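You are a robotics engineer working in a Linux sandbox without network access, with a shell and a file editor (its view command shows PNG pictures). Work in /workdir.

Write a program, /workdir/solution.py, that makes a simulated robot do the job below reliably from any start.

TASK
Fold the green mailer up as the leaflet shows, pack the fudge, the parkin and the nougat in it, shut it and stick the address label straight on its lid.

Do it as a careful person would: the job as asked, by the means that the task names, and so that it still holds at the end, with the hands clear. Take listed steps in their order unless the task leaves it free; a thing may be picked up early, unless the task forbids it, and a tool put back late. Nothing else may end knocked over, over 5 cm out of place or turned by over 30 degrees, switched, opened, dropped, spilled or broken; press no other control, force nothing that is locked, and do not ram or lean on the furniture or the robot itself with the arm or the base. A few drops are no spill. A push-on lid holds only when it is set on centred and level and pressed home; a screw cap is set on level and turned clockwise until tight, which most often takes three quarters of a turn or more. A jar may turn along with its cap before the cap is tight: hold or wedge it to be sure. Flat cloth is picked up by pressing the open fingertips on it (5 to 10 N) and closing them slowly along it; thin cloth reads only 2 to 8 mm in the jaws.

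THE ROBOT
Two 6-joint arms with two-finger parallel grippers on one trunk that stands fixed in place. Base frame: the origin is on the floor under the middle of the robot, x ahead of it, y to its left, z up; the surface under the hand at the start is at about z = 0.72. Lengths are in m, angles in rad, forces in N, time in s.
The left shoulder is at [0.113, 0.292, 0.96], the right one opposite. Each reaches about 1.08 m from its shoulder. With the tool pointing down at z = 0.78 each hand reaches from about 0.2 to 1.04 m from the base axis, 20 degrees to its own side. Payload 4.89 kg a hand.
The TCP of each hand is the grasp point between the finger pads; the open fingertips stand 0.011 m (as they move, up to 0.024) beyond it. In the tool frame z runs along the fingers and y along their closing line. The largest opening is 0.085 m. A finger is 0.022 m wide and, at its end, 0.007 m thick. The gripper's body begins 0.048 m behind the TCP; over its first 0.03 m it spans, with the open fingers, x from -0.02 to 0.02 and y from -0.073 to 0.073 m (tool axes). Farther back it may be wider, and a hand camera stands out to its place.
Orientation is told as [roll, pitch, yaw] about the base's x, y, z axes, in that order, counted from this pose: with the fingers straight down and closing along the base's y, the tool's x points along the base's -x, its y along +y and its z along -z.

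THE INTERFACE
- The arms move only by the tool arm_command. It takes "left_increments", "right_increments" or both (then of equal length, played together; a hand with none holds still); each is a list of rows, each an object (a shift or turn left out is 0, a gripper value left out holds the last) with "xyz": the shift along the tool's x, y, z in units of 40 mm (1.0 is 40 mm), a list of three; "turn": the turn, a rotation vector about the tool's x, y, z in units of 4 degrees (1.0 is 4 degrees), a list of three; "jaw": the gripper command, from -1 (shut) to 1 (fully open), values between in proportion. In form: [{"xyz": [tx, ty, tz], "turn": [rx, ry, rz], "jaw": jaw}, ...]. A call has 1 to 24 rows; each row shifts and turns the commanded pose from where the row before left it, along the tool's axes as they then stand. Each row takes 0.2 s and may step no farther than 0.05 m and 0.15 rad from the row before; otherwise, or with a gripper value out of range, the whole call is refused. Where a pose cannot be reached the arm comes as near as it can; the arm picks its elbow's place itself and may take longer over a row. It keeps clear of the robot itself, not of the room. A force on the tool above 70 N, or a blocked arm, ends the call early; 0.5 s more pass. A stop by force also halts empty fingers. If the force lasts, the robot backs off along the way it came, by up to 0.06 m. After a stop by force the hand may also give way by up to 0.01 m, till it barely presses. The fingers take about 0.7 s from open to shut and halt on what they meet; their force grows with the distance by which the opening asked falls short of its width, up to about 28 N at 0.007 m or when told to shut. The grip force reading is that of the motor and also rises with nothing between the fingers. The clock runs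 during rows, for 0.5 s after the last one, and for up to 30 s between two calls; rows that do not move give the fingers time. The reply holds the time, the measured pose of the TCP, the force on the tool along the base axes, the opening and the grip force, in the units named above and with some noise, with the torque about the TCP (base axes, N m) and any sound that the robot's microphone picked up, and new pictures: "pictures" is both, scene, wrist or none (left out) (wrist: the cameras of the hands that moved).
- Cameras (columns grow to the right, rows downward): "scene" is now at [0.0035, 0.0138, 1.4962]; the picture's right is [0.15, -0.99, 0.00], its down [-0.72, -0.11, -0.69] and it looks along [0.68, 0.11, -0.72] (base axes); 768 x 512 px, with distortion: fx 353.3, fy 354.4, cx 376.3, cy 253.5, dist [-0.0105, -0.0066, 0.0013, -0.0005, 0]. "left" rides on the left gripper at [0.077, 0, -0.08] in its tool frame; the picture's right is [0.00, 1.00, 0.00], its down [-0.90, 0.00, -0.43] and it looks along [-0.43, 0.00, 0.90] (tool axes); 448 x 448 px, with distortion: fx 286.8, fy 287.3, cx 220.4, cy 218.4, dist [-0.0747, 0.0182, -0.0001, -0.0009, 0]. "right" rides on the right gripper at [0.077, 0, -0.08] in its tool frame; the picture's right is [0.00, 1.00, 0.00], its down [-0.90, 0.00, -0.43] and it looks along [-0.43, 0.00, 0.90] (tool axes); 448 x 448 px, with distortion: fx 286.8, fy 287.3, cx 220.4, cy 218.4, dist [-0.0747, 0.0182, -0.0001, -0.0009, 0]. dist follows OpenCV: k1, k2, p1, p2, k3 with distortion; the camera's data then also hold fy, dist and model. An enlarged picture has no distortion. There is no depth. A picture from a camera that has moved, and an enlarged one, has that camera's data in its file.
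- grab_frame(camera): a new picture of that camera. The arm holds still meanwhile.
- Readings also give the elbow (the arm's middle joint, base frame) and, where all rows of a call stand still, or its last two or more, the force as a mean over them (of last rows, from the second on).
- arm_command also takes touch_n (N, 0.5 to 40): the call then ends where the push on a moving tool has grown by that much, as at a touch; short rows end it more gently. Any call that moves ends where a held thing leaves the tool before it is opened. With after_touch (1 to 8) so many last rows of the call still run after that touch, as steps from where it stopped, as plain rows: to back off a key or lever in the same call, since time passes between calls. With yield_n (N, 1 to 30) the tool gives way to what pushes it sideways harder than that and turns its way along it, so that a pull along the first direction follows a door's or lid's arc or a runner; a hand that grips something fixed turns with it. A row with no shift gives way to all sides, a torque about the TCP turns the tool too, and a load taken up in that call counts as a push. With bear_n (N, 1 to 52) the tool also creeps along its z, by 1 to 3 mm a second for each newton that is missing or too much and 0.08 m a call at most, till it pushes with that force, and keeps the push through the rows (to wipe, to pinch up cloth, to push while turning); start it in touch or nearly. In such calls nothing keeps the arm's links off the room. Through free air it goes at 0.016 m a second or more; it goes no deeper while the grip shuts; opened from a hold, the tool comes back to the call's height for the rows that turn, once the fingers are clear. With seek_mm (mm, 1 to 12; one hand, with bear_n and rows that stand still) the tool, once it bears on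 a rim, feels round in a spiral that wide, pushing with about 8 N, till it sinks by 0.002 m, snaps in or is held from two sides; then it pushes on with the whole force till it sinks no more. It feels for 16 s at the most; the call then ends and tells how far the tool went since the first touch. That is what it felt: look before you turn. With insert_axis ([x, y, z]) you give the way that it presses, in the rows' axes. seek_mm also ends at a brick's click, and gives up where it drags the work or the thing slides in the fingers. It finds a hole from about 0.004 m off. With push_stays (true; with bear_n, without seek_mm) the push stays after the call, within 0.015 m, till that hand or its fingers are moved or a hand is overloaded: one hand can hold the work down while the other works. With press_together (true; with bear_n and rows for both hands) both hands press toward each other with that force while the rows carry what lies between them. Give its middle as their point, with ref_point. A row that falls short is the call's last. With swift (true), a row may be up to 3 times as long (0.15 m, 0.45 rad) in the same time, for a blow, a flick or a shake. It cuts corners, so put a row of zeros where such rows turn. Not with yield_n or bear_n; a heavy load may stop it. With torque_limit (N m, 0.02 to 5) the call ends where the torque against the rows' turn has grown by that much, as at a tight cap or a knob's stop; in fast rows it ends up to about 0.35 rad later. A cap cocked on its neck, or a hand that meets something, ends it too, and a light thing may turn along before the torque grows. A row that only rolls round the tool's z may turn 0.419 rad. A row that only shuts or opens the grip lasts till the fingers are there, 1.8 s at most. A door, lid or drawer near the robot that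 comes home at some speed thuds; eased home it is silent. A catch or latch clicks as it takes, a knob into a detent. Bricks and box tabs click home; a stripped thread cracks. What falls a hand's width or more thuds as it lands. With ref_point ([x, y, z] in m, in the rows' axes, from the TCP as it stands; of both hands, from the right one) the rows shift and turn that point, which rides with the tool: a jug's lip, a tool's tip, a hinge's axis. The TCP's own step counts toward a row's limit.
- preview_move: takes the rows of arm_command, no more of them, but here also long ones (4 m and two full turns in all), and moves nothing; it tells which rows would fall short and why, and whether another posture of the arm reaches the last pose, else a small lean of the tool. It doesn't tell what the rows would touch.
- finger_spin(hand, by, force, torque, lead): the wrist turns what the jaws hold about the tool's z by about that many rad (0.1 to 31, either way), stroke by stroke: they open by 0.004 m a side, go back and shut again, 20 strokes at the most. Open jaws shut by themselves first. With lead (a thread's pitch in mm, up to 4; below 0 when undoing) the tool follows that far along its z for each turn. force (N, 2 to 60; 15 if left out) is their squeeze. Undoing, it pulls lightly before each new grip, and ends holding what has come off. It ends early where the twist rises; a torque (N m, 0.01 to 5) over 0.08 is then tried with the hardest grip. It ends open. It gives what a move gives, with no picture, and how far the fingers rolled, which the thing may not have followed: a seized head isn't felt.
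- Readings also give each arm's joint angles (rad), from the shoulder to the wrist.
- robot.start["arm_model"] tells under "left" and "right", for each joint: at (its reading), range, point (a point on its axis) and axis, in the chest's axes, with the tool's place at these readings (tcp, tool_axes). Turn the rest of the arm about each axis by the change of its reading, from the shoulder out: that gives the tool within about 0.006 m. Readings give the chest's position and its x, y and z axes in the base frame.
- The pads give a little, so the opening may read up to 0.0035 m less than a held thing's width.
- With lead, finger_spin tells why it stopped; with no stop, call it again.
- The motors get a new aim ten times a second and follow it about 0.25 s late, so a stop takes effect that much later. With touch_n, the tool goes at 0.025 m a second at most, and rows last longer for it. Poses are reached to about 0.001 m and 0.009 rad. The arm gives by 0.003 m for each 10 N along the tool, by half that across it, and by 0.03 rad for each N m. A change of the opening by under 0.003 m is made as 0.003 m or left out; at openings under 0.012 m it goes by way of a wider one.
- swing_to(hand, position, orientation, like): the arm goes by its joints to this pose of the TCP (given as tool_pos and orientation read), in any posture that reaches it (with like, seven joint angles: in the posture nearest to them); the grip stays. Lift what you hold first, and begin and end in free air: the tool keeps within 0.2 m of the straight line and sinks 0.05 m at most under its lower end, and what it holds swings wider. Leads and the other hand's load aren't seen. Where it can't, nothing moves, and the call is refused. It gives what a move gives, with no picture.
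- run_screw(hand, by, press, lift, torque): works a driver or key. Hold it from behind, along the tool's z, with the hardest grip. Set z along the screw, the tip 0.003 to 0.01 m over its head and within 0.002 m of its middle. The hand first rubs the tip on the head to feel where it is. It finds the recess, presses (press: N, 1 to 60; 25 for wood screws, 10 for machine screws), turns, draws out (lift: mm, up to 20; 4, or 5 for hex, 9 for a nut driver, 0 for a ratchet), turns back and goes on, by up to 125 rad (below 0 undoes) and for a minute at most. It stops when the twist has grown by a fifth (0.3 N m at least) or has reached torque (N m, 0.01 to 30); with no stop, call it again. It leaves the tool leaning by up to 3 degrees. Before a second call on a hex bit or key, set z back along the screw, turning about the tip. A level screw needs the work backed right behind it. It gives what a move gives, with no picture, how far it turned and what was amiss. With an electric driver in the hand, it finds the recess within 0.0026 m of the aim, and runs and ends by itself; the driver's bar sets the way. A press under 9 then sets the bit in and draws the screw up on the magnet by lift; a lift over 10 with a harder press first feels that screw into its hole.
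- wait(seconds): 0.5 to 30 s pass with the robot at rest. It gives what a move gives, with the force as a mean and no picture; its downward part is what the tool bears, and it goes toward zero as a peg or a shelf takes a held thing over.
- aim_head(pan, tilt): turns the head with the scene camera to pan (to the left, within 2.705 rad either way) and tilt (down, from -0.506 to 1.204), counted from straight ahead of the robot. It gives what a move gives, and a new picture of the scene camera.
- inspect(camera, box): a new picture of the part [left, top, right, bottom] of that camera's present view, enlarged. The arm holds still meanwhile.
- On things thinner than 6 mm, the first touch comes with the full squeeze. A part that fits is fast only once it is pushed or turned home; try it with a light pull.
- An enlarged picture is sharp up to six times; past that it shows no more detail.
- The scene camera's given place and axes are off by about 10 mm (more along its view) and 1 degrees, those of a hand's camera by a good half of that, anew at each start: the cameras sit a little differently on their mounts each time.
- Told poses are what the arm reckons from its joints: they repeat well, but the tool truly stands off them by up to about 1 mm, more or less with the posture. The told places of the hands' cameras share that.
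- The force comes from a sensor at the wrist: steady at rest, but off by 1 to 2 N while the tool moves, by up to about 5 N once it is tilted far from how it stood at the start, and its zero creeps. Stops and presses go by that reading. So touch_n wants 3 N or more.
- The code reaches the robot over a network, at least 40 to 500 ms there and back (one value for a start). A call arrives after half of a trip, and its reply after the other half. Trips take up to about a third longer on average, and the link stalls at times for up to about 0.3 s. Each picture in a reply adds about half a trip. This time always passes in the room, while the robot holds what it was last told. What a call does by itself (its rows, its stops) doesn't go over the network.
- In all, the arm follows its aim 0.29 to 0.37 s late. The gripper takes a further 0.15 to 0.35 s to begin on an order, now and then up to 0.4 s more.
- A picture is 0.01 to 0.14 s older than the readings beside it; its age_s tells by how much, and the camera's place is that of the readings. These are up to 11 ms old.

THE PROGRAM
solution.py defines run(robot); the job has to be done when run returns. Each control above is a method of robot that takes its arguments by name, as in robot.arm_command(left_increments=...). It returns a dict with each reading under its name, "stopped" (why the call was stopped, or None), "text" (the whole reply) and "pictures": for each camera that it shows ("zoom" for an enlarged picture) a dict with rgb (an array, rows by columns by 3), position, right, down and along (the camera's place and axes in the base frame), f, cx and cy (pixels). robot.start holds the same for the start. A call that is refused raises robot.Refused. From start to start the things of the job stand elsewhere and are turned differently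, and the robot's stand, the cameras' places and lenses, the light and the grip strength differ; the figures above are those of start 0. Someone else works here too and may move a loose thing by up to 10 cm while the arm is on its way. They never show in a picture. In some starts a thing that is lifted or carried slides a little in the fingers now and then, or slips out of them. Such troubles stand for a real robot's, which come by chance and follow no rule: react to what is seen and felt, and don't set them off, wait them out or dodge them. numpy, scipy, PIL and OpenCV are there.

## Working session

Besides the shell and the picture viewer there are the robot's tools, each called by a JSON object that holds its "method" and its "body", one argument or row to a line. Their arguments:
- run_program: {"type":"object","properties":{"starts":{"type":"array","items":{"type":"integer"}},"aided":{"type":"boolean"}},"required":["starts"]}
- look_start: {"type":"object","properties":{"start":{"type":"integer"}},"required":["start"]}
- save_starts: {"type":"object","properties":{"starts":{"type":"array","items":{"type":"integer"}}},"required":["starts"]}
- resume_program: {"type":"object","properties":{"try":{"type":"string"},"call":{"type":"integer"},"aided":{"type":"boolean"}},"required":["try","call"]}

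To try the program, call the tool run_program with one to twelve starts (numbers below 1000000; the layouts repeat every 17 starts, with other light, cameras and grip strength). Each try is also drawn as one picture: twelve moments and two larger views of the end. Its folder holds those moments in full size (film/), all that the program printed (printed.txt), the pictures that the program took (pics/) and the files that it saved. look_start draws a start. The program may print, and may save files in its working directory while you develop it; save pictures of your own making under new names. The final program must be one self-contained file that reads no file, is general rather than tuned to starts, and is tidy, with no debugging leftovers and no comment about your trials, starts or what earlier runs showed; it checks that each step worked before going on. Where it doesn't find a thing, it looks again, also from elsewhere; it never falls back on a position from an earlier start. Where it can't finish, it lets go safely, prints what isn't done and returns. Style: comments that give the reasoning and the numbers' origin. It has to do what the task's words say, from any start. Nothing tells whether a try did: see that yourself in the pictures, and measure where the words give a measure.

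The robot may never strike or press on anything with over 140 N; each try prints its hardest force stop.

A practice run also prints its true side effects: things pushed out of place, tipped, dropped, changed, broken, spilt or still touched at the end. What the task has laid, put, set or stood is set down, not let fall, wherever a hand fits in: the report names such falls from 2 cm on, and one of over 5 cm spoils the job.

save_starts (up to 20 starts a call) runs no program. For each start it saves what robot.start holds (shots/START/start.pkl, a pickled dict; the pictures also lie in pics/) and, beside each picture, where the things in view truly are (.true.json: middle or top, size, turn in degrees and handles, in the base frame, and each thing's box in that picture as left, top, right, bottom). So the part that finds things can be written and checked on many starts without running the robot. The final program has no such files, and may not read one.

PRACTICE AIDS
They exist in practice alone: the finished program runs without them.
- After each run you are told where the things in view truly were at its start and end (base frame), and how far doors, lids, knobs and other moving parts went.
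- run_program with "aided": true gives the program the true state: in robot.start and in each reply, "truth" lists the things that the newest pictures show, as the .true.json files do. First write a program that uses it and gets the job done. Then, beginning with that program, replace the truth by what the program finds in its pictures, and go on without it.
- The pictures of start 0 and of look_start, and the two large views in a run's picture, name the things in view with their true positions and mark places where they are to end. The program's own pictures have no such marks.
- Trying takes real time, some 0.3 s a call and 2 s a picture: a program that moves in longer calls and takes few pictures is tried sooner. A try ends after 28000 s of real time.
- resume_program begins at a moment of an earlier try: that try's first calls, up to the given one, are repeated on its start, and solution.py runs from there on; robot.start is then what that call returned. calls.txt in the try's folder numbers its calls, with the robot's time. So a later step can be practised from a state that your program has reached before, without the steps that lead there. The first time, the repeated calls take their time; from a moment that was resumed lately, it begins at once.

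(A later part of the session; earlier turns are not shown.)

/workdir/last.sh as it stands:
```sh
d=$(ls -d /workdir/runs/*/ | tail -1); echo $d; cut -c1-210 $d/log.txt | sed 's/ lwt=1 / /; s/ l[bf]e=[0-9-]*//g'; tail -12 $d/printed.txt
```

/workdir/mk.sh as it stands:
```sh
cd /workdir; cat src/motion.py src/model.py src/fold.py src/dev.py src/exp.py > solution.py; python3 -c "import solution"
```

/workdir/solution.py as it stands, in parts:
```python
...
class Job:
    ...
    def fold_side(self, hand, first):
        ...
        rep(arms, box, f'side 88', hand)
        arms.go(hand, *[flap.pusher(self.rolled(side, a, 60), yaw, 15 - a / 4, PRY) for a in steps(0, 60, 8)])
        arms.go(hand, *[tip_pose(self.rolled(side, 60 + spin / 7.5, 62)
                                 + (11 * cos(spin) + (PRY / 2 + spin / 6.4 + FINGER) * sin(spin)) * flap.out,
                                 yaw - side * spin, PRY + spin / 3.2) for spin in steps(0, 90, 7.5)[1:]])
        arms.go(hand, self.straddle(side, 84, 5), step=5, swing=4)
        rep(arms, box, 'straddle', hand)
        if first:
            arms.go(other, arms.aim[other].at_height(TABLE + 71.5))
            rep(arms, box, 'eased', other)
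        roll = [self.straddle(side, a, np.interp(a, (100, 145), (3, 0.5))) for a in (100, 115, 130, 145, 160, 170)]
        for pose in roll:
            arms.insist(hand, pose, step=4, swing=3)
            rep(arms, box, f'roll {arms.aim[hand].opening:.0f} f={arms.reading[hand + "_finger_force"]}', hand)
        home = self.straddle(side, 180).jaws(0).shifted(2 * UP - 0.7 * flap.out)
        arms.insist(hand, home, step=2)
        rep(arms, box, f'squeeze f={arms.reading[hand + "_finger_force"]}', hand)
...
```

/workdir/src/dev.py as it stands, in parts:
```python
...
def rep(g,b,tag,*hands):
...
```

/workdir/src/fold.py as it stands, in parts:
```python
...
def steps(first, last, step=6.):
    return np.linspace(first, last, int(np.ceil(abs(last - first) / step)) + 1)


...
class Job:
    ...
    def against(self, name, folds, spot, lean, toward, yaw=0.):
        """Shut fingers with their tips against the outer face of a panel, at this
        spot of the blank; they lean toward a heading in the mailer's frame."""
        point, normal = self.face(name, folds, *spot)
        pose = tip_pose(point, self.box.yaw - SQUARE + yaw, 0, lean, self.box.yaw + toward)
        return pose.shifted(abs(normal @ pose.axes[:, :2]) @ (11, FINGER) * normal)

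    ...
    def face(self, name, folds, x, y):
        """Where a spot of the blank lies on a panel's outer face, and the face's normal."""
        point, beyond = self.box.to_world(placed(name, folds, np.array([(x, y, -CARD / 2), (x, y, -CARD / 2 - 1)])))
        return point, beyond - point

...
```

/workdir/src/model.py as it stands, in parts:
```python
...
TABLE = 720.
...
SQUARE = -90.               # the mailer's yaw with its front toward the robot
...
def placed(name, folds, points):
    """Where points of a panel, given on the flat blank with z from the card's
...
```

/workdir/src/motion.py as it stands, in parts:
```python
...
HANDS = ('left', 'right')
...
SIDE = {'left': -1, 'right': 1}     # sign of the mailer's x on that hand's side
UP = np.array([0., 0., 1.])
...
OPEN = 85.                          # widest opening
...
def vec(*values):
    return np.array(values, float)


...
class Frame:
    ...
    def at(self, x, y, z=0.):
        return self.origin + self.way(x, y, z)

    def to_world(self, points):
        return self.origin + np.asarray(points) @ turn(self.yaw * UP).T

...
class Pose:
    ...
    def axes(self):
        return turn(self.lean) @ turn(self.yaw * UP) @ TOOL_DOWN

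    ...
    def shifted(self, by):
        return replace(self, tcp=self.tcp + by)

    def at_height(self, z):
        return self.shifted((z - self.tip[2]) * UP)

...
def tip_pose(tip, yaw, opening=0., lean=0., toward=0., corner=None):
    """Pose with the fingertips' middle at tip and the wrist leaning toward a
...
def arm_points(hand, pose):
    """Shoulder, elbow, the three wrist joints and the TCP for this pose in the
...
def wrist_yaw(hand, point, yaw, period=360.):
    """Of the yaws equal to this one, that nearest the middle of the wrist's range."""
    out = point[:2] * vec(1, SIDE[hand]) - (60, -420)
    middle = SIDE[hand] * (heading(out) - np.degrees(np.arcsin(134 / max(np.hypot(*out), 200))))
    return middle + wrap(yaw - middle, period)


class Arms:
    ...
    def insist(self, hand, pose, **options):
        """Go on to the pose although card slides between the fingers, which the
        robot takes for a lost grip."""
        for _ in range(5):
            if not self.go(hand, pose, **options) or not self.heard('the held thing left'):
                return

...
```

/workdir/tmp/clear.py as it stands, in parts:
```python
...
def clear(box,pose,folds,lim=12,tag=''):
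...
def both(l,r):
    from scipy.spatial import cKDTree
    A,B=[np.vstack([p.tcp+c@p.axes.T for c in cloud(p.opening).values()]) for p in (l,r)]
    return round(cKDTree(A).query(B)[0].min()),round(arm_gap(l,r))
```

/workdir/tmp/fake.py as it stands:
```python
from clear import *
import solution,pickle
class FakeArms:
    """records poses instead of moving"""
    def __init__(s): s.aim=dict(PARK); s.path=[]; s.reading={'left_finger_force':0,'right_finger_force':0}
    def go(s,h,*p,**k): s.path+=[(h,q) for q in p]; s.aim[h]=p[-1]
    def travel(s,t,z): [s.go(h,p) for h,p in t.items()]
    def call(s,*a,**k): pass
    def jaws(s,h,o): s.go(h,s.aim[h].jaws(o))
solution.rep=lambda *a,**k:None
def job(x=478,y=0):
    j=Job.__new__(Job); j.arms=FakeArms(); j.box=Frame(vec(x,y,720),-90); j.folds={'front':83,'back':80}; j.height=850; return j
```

```bash
cd /workdir; sh last.sh | sed 's/ r[bf]e=[0-9-]*//g; s/ l=-\?1//' | tail -n +7
```

```text
[9 312s] handed |r tip=[264.9 -19.8 11.7] e=[ 1.5 -0.2 0.3] F=[8.8 0.3 1.3] o=55.7 bw=74 fw=78 riw=8 rwt=8 box=[0. 0. 1.],-91.0,0
side at [479.03194851   1.83032872 720.        ]
[12 321s] side raised |r tip=[247. -20.4 50.6] e=[ 0.1 -0.3 -0.2] F=[ 1. -0.3 0.4] o=55.9 bw=74 fw=78 riw=2 row=25 rwt=3 box=[2. 0. 1.],-91.0,0
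[15 326s] ears touched |l tip=[-102.6 -0.4 76.7] e=[-0.7 0.6 -0. ] F=[-0.3 0.1 1.7] o=85.2 bw=74 fw=78 riw=2 row=24 rwt=2 box=[-0. -0. 1.],-91.0,0
[17 337s] drawn |l tip=[-102.1 -1.1 69.6] e=[0. 0.1 4.6] F=[-1.2 -3.2 14.3] o=52.3 bw=88 fw=91 riw=2 row=24 rwt=2 box=[-0. -0. 2.],-91.0,0
[18 341s] side 88 |r tip=[120.2 -20. 137.8] e=[0.1 0.1 0. ] F=[ 1. -0.8 0.4] o=55.9 bw=89 fw=92 riw=6 row=82 rwt=7 box=[-0. 1. 2.],-91.0,0
[21 350s] straddle |r tip=[ 72.7 -20.2 70.5] e=[ 0.1 -0.2 1.2] F=[ 0.8 -1.4 1.9] o=84.7 bw=89 fw=92 riw=12 row=90 rwt=68 box=[-0. 1. 1.],-91.0,0
   [22]> stopped in row 1 (left hand): the held thing left the tool; the commanded pose is now the measured one
[22 351s] eased |l tip=[-102.3 -1.3 70.6] e=[0. 0. 0.] F=[-0.7 -1.2 2.2] o=50.9 bw=87 fw=92 riw=12 row=90 rwt=68 box=[-0. 1. 1.],-91.0,0
[23 353s] roll 79 f=7.4 |r tip=[ 72.3 -20. 57.8] e=[1. 0. 4.7] F=[ 1.8 -3.8 13.6] o=82.3 bw=87 fw=92 riw=25 row=90 rwt=68 box=[-0. 1. 1.],-91.0,0
[24 355s] roll 72 f=1.1 |r tip=[ 72.5 -20.7 38.3] e=[-0.4 -0.7 -0.2] F=[ 0.4 -0.2 1.4] o=72.5 bw=86 fw=90 riw=24 row=90 rwt=90 box=[-0. 1. 1.],-91.0,0
[25 357s] roll 60 f=1.0 |r tip=[ 76.2 -21.2 28.7] e=[-0.3 -1.2 -0. ] F=[-1.1 0.6 2.1] o=59.5 bw=86 fw=90 riw=31 row=89 rwt=98 box=[-1. 1. 1.],-91.0,0
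[26 359s] roll 46 f=0.7 |r tip=[ 82.2 -20.7 22.8] e=[ 0.1 -0.8 0.4] F=[-0.5 -0.5 1.6] o=46.1 bw=86 fw=90 riw=48 row=89 rwt=98 box=[-3. 1. 1.],-91.0,0
[27 360s] roll 31 f=0.9 |r tip=[ 89.4 -20.4 16.3] e=[ 0. -0.5 0.7] F=[-0.5 0.2 1.9] o=31.7 bw=86 fw=90 riw=62 row=89 rwt=98 box=[-1. 1. 1.],-91.0,0
[28 362s] roll 21 f=14.0 |r tip=[ 93.1 -21. 15.4] e=[-1.2 -1. 2.6] F=[-2.2 -2. 8.8] o=24.7 bw=85 fw=89 riw=77 row=89 rwt=88 box=[1. 1. 1.],-91.0,0
[29 364s] squeeze f=27.9 |r tip=[ 98.9 -21.3 15. ] e=[-0.5 -1.3 1.6] F=[-1.7 -0.5 6.2] o=9.1 bw=84 fw=89 riw=108 row=90 rwt=72 box=[-1. -0. 1.],-91.0,0
   [30]> heard: click, click
[30 366s] down f=27.9 |r tip=[ 99.2 -21.4 13.9] e=[-0.3 -1.4 10.5] F=[ 2.8 -6. 30.4] o=9.1 bw=84 fw=89 riw=100 row=90 rwt=80 box=[-1. -0. 1.],-91.0,0
[31 367s] down f=28.1 |r tip=[ 99. -20.7 11.3] e=[-0.5 -0.8 10.9] F=[ 3.2 -5.7 30.3] o=9.1 bw=87 fw=89 riw=98 row=90 rwt=82 box=[-1. -0. 1.],-91.0,0
[32 369s] down f=27.9 |r tip=[ 99. -20.4 8.6] e=[-0.5 -0.5 11.2] F=[ 3.7 -6.1 30.4] o=9.1 bw=87 fw=89 riw=97 row=90 rwt=83 box=[-1. -0. 1.],-91.0,0
[34 372s] open |r tip=[ 94.2 -21.3 12.4] e=[-0.4 -1.2 -0.2] F=[0.5 0.1 0.4] o=21.1 bw=88 fw=90 riw=96 row=90 rwt=83 box=[-1. -0. 1.],-91.0,0
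[37 376s] up |r tip=[ 71.3 -20.7 51.7] e=[ 0.2 -0.7 -0.2] F=[ 0.2 -0.7 0.3] o=79.2 bw=88 fw=90 riw=96 row=90 rwt=83 box=[-3. -0. 1.],-92.0,0
[41 382s] side box=[-3. -0. 1.],-92.0,0
[49 400s] floor 0.4 |l tip=[-279.1 -18.6 0.6] e=[-0.4 0.1 0. ] F=[-0. 0.5 0.6] o=56.4 bw=88 fw=90 riw=96 row=90 rwt=83 box=[-3. -0. 1.],-91.0,0
[50 403s] edge |l tip=[-271.6 -19. 0.8] e=[ 0. -0.3 0.2] F=[-1.5 0.9 0.6] o=56.4 bw=88 fw=90 riw=96 row=90 rwt=83 box=[-3. -0. 1.],-91.0,0
[51 405s] preload |l tip=[-270.8 -18.8 0.5] e=[-2.1 -0.2 0. ] F=[-8.8 0. 0.6] o=55.9 bw=88 fw=90 riw=96 row=90 rwt=83 box=[-3. -0. 1.],-91.0,0
[52 408s] lifted |l tip=[-268.7 -17.4 13.2] e=[-1.6 -0.3 0.7] F=[-5.3 0.7 0.3] o=56.4 bw=88 fw=90 liw=5 low=3 lwt=6 riw=96 row=90 rwt=83 box=[-3. -0. 1.],-91.0,0
[53 410s] handed |l tip=[-268.5 -19.7 12.3] e=[-1.5 -0.1 0.6] F=[-5.9 0.7 0.7] o=55.9 bw=88 fw=90 liw=8 low=1 lwt=8 riw=96 row=90 rwt=83 box=[-3. -0. 1.],-91.0,0
side at [479.06304251   3.61170277 720.        ]
[56 418s] side 88 |l tip=[-119.8 -20.4 137.9] e=[ 0.2 -0.3 0. ] F=[-0.9 -0.1 -0.1] o=56.4 bw=88 fw=88 liw=7 lwt=7 riw=96 row=90 rwt=83 box=[-1. -0. 1.],-91.0,0
[59 427s] straddle |l tip=[-72.1 -19.9 69.4] e=[0.1 0.1 1. ] F=[-1. 0.4 0.9] o=82.3 liw=10 low=90 lwt=71 riw=96 row=90 rwt=83 box=[-1. 1. 1.],-91.0,0
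[60 429s] roll 79 f=0.6 |l tip=[-70.8 -20. 53.2] e=[0.4 0. 1.1] F=[-0.7 -0.2 1.2] o=79.7 liw=10 low=90 lwt=86 riw=96 row=90 rwt=83 box=[-1. 1. 1.],-91.0,0
[61 430s] roll 72 f=0.6 |l tip=[-73.1 -20.4 38.7] e=[-0.2 -0.3 0.3] F=[0.4 0.1 1.8] o=72.0 liw=12 low=90 lwt=100 riw=96 row=90 rwt=83 box=[-1. 1. 1.],-91.0,0
[62 432s] roll 60 f=2.1 |l tip=[-77. -19.8 29.6] e=[-0.3 0.1 1.1] F=[-1.8 0.4 2.6] o=58.8 liw=28 low=90 lwt=100 riw=96 row=90 rwt=83 box=[-1. 1. 1.],-91.0,0
[63 434s] roll 46 f=3.4 |l tip=[-82.7 -20.2 23.7] e=[-0.5 -0.3 1.3] F=[-3.2 1.3 4.1] o=46.3 liw=43 low=90 lwt=100 riw=96 row=90 rwt=83 box=[-1. 1. 1.],-91.0,0
[64 436s] roll 31 f=3.4 |l tip=[-89.9 -20.3 18. ] e=[-0.7 -0.2 2.3] F=[-4.8 -1.2 6.5] o=32.4 liw=58 low=90 lwt=100 riw=96 row=90 rwt=83 box=[-1. 1. 1.],-91.0,0
[65 438s] roll 21 f=15.6 |l tip=[-93.5 -20.2 15.4] e=[ 0.7 -0.1 2.6] F=[1.9 0.5 7.8] o=25.2 liw=75 low=89 lwt=90 riw=96 row=90 rwt=83 box=[-1. 1. 1.],-91.0,0
[66 440s] squeeze f=16.5 |l tip=[-101.3 -20. 15.4] e=[-1.9 -0. 2. ] F=[-7.3 0.3 6.7] o=9.1 liw=109 low=90 lwt=71 riw=96 row=90 rwt=83 box=[-2. 1. 1.],-91.0,0
   [67]> heard: click, click
[67 442s] down f=21.1 |l tip=[-101.2 -19.5 12.2] e=[-1.7 0.5 8.8] F=[-7.4 -3.4 24.1] o=9.1 liw=100 low=90 lwt=80 riw=96 row=90 rwt=83 box=[-1. 1. 1.],-91.0,0
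[68 444s] down f=21.5 |l tip=[-101.4 -19.4 9.3] e=[-1.9 0.5 8.9] F=[-8.9 -2.1 24.4] o=9.1 liw=100 low=90 lwt=80 riw=96 row=90 rwt=83 box=[-1. 1. 1.],-91.0,0
[69 445s] down f=21.3 |l tip=[-101.3 -19. 6.7] e=[-1.8 0.9 9.3] F=[-8.6 -2. 24.5] o=9.1 liw=100 low=90 lwt=80 riw=96 row=90 rwt=83 box=[-1. 1. 1.],-91.0,0
[71 448s] open |l tip=[-95.2 -20.5 12.9] e=[-0.5 -0.4 0.3] F=[-3. -1.1 -0.2] o=20.9 liw=99 low=90 lwt=81 riw=96 row=90 rwt=83 box=[-1. -0. 1.],-91.0,0
[74 453s] up |l tip=[-70.9 -19.8 52.7] e=[0.3 0.2 0.6] F=[-0.6 0.2 -0.5] o=79.7 liw=98 low=90 lwt=81 riw=96 row=90 rwt=83 box=[-1. -0. 1.],-91.0,0
[78 459s] sides box=[-1. -0. 1.],-91.0,0
```

```bash
cd /workdir
sed -i 's/            arms.go(other, arms.aim\[other\].at_height(TABLE + 71.5))/            arms.insist(other, arms.aim[other].at_height(TABLE + 72))/' src/fold.py
cat > tmp/t1.py <<'E'
from clear import *
import json
for s in range(17):
    T={t['name']:t for t in json.load(open(f'/workdir/shots/{s}/pics/000_scene.true.json'))['things']}
    o=[]
    for n in('fudge','parkin','nougat'):
        t=T[n]; c=vec(t['centre'][0]*1000,t['centre'][1]*1000,723)
        best=None
        for lean in range(0,61,5):
            for h in HANDS:
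                for f in(0,180):
                    if best is None and arm_points(h,tip_pose(c,wrist_yaw(h,c,t['yaw'],180),70,lean,t['yaw']+f)) is not None: best=(h[0],lean)
        o.append((int(np.hypot(c[0]-60,c[1]-420)),best))
    t=T['address label']; print(s,o,t['centre'][:2],t['yaw'])
E
cd tmp; python3 t1.py; tail -3 ../runs/031_start0/calls.txt
```

```text
0 [(693, ('l', 0)), (817, ('l', 0)), (836, ('l', 0))] [0.806, -0.307] -115.0
1 [(921, ('l', 5)), (888, ('l', 0)), (731, ('l', 0))] [0.805, -0.281] -122.0
2 [(527, ('l', 0)), (688, ('l', 0)), (854, ('l', 0))] [0.837, -0.301] -115.0
3 [(674, ('l', 0)), (822, ('l', 0)), (746, ('l', 0))] [0.625, -0.342] -127.0
4 [(694, ('l', 0)), (950, None), (836, ('l', 0))] [0.717, -0.502] -61.0
5 [(560, ('l', 0)), (756, ('l', 0)), (630, ('l', 0))] [0.763, -0.472] -52.0
6 [(651, ('l', 0)), (644, ('l', 0)), (789, ('l', 0))] [0.631, -0.26] -119.0
7 [(767, ('l', 0)), (856, ('l', 0)), (894, ('l', 0))] [0.849, -0.454] -97.0
8 [(479, ('l', 0)), (743, ('l', 0)), (652, ('l', 0))] [0.717, -0.42] -96.0
9 [(621, ('l', 0)), (670, ('l', 0)), (772, ('l', 0))] [0.855, -0.322] -119.0
10 [(959, ('l', 15)), (934, ('l', 25)), (843, ('l', 0))] [0.729, -0.435] -129.0
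11 [(481, ('l', 0)), (786, ('l', 0)), (642, ('l', 0))] [0.745, -0.392] -62.0
12 [(588, ('l', 0)), (700, ('l', 0)), (764, ('l', 0))] [0.697, -0.416] -61.0
13 [(601, ('l', 0)), (661, ('l', 0)), (849, ('l', 0))] [0.862, -0.232] -118.0
14 [(478, ('l', 0)), (779, ('l', 0)), (646, ('l', 0))] [0.639, -0.348] -90.0
15 [(465, ('l', 0)), (582, ('l', 0)), (656, ('l', 0))] [0.645, -0.332] -70.0
16 [(440, ('l', 0)), (729, ('l', 0)), (739, ('l', 0))] [0.589, -0.242] -123.0
186 459.0 s arm_command
187 459.3 s grab_frame
188 459.9 s inspect
```

```bash
cd /workdir; cat > src/lid.py <<'E'

    # -- the lid ------------------------------------------------------------

    def pin_wall(self, hand):
        side = SIDE[hand]
        self.pin(hand, tip_pose(self.box.at(96 * side, -25, 77), self.box.yaw - SQUARE, 0, 22, self.box.yaw + 90 - 110 * side), 18)

    def wing_pose(self, hand, angle):
        side, name = SIDE[hand], hand + ' wing'
        lean, swung = (np.interp(angle, (0, 45, 90, 170), knots) for knots in ((55, 55, 45, 40), (-25, 5, 30, 60)))
        return self.against(name, {**self.folds, name: angle}, (136 * side, 178), lean, 90 - side * (90 + swung))

    def fold_wing(self, hand, angle=172):
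        arms, side = self.arms, SIDE[hand]
        start = self.wing_pose(hand, 0).shifted(self.box.way(0, 16))
        arms.travel({hand: start.shifted(self.box.way(80 * side, 0, 20))}, TABLE + 130)
        arms.go(hand, start)
        rep(arms, self.box, 'start', hand)
        for a0, a1 in ((0, 45), (45, 90), (90, 130), (130, angle)):
            arms.go(hand, *[self.wing_pose(hand, a) for a in steps(a0, a1, 10)])
            rep(arms, self.box, f'wing {a1}', hand)
        arms.call('wait', seconds=7)
        rep(arms, self.box, 'wing', hand)
        arms.go(hand, *[self.wing_pose(hand, a) for a in steps(angle, 75, 15)], self.wing_pose(hand, 75).shifted(self.box.way(90 * side, -30, 30)))
        rep(arms, self.box, 'wing rest', hand)

    def tuck_grip(self, hand, lid, tuck, opening):
        """The grip on the tuck from beyond its free edge."""
        folds = {**self.folds, 'lid': lid, 'tuck': tuck}
        point = self.box.to_world(placed('tuck', folds, vec(30 * SIDE[hand], 302, 0)))
        return tip_pose(point, self.box.yaw + 180, 0, folds['back'] + lid + tuck - 90, self.box.yaw - 90).jaws(opening)

    def crease_tuck(self, hand, angle=85):
        arms = self.arms
        arms.travel({hand: self.tuck_grip(hand, 0, 0, OPEN)}, TABLE + 290)
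        rep(arms, self.box, 'over tuck', hand)
        arms.jaws(hand, 0)
        rep(arms, self.box, 'gripped', hand)
        for a0, a1 in ((0, 30), (30, 60), (60, angle)):
            arms.go(hand, *[self.tuck_grip(hand, 0, a, 0) for a in steps(a0, a1, 5)])
            rep(arms, self.box, f'tuck {a1}', hand)
        arms.call('wait', seconds=5)
        arms.go(hand, *[self.tuck_grip(hand, 0, a, 0) for a in steps(angle, 50, 5)])
        arms.jaws(hand, 50)
        arms.go(hand, arms.aim[hand].shifted(-60 * arms.aim[hand].axes[:, 2]))
        rep(arms, self.box, 'tuck rest', hand)

    def astride(self, hand, lid, tuck, gap=0.):
        """Open fingers astride the tuck's crease, one tip on the lid, one on the tuck."""
        folds = {**self.folds, 'lid': lid, 'tuck': tuck}
        rear, rear_normal = self.face('lid', folds, 30 * SIDE[hand], 232)
        front, front_normal = self.face('tuck', folds, 30 * SIDE[hand], 301)
        span = rear + gap * rear_normal - front - gap * front_normal
        lean = np.degrees(np.arcsin(span[2] / np.linalg.norm(span)))
        return tip_pose(front + gap * front_normal + span / 2, self.box.yaw + 180, np.linalg.norm(span), lean, self.box.yaw - 90)

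    def shut(self, hand):
        arms = self.arms
        start = self.astride(hand, 5, 50, 6)
        arms.go(hand, start.shifted(-70 * start.axes[:, 2] + 30 * UP), start)
        rep(arms, self.box, 'astride', hand)
        way = ((5, 50), (12, 65), (20, 80), (30, 95), (40, 106), (50, 106), (58, 106), (64, 106), (70, 104))
        for lid, tuck in way:
            arms.insist(hand, self.astride(hand, lid, tuck), step=5, swing=3)
            rep(arms, self.box, f'shut {lid} {tuck}', hand)
        arms.insist(hand, self.astride(hand, 70, 104, 8))
        arms.go(hand, arms.aim[hand].shifted(60 * UP))
        rep(arms, self.box, 'let go', hand)
        arms.go(hand, tip_pose(self.box.at(30 * SIDE[hand], -30, 150), self.box.yaw + 180))
        for z in (110, 95, 85, 78, 74, 71):
            arms.go(hand, arms.aim[hand].at_height(TABLE + z), step=5)
            rep(arms, self.box, 'press', hand)
        arms.call('wait', seconds=8)
        rep(arms, self.box, 'pressed', hand)
        arms.go(hand, arms.aim[hand].at_height(TABLE + 150), step=10)
        rep(arms, self.box, 'shut', hand)
E
sed -i 's#src/fold.py src/dev#src/fold.py src/lid.py src/dev#' mk.sh; sh mk.sh
cat > tmp/t1.py <<'E'
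from fake import *
j=job(); b=j.box; j.folds={'front':88,'back':88}
for h in HANDS: j.folds.update({h+' outer':90,h+' top':83,h+' inner':97,h+' front ear':90,h+' back ear':90})
pin=tip_pose(b.at(-96,-25,77),0,0,22,b.yaw+90+110)
clear(b,pin,{**j.folds,'left wing':95},15,'pin')
for L in (30,60,90): clear(b,pin,{**j.folds,'left wing':95,'lid':L,'tuck':100},15,'pin')
for a in range(0,171,17):
    p=j.wing_pose('right',a); clear(b,p,{**j.folds,'right wing':a},14,(a,both(pin,p)))
j.folds.update({'left wing':95,'right wing':95})
for a in (0,40,85):
    p=j.tuck_grip('right',0,a,0); clear(b,p,{**j.folds,'tuck':a},14,(a,p.yaw,both(pin,p),(p.tcp-242*p.axes[:,2]).round()))
for l,t in ((5, 50),(20, 80),(40, 106),(58, 106),(70, 104)):
    p=j.astride('right',l,t); clear(b,p,{**j.folds,'tuck':t,'lid':l},10,(l,t,round(p.opening),p.lean.round(),both(pin,p),(p.tcp-242*p.axes[:,2]).round()))
E
cd tmp; python3 t1.py
```

```text
pin tip~left outer -1, tip~left top -1, tip~left inner -0, tip~left front ear 1, pad~left outer 10, pad~left top 10, pad~left inner 12, pad~left front ear 14
pin tip~left outer -1, tip~left top -1, tip~left inner -0, tip~left front ear 1, tip~left wing 5, pad~left outer 10, pad~left top 10, pad~left inner 12, pad~left front ear 14, pad~left wing 5, link~tuck -1, link~left wing -1
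pin tip~left outer -1, tip~left top -1, tip~left inner -0, tip~left front ear 1, tip~left wing -0, pad~lid 9, pad~tuck 9, pad~left outer 10, pad~left top 10, pad~left inner 12, pad~left front ear 14, pad~left wing 1, link~lid -1, link~tuck -1, link~left wing -1
pin tip~lid -1, tip~left outer -1, tip~left top -1, tip~left inner -0, tip~left front ear 1, tip~left wing -1, pad~lid 11, pad~left outer 10, pad~left top 10, pad~left inner 12, pad~left front ear 14, pad~left wing 11
(0, (230, 233)) tip~right wing 0, pad~right wing 4, link~right wing 9
(17, (226, 228)) tip~right wing 0, pad~right wing 5, link~right wing 10
(34, (219, 221)) tip~right wing 0, pad~right wing 6, link~right wing 11
(51, (209, 210)) tip~right wing 0, pad~right wing 7, link~right wing 13
(68, (196, 196)) tip~right wing 0, pad~right wing 7, link~right wing 14
(85, (180, 178)) tip~right wing -0, pad~right wing 8, link~right wing 14
(102, (158, 156)) tip~right wing 0, pad~right wing 8, link~right wing 13
(119, (140, 138)) tip~right wing 0, pad~right wing 9
(136, (122, 119)) tip~right wing -0, pad~right wing 9
(153, (104, 101)) tip~right wing 0, pad~right wing 9
(170, (89, 87)) tip~lid 7, tip~right wing -0, pad~right wing 8
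(0, 90, (139, 136), array([ 560.,  -30., 1225.])) tip~tuck -1, pad~tuck -1, link~tuck 14
(40, 90, (104, 101), array([ 360.,  -30., 1160.])) tip~tuck -1, pad~tuck -1, link~tuck 14
(85, 90, (54, 61), array([245., -30., 956.])) tip~tuck -1, pad~tuck -1, link~tuck 14
(5, 50, 64, array([-0., 58., -0.]), (112, 111), array([ 745.,  -30., 1053.])) tip~lid 0, tip~tuck 0
(20, 80, 55, array([-0., 26., -0.]), (89, 87), array([ 605.,  -30., 1133.])) tip~lid 0, tip~tuck 0, pad~lid 9
(40, 106, 44, array([  0., -11.,   0.]), (77, 68), array([ 415.,  -30., 1125.])) tip~lid -0, tip~tuck 0, pad~lid 6, pad~tuck 10
(58, 106, 44, array([  0., -29.,   0.]), (59, 62), array([ 319.,  -30., 1068.])) tip~lid 0, tip~tuck 0, pad~lid 6, pad~tuck 10
(70, 104, 45, array([  0., -40.,   0.]), (58, 71), array([ 271.,  -30., 1020.])) tip~front 5, tip~lid 0, tip~tuck -0, pad~lid 6, pad~tuck 10
```

```bash
cd /workdir; wc -l src/*.py; cat mk.sh last.sh
```

```text
   85 src/base.py
   46 src/dev.py
    8 src/exp.py
  274 src/fold.py
   76 src/lid.py
   52 src/model.py
  314 src/motion.py
  855 total
cd /workdir; cat src/motion.py src/model.py src/fold.py src/lid.py src/dev.py src/exp.py > solution.py; python3 -c "import solution"
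d=$(ls -d /workdir/runs/*/ | tail -1); echo $d; cut -c1-210 $d/log.txt | sed 's/ lwt=1 / /; s/ l[bf]e=[0-9-]*//g'; tail -12 $d/printed.txt
```

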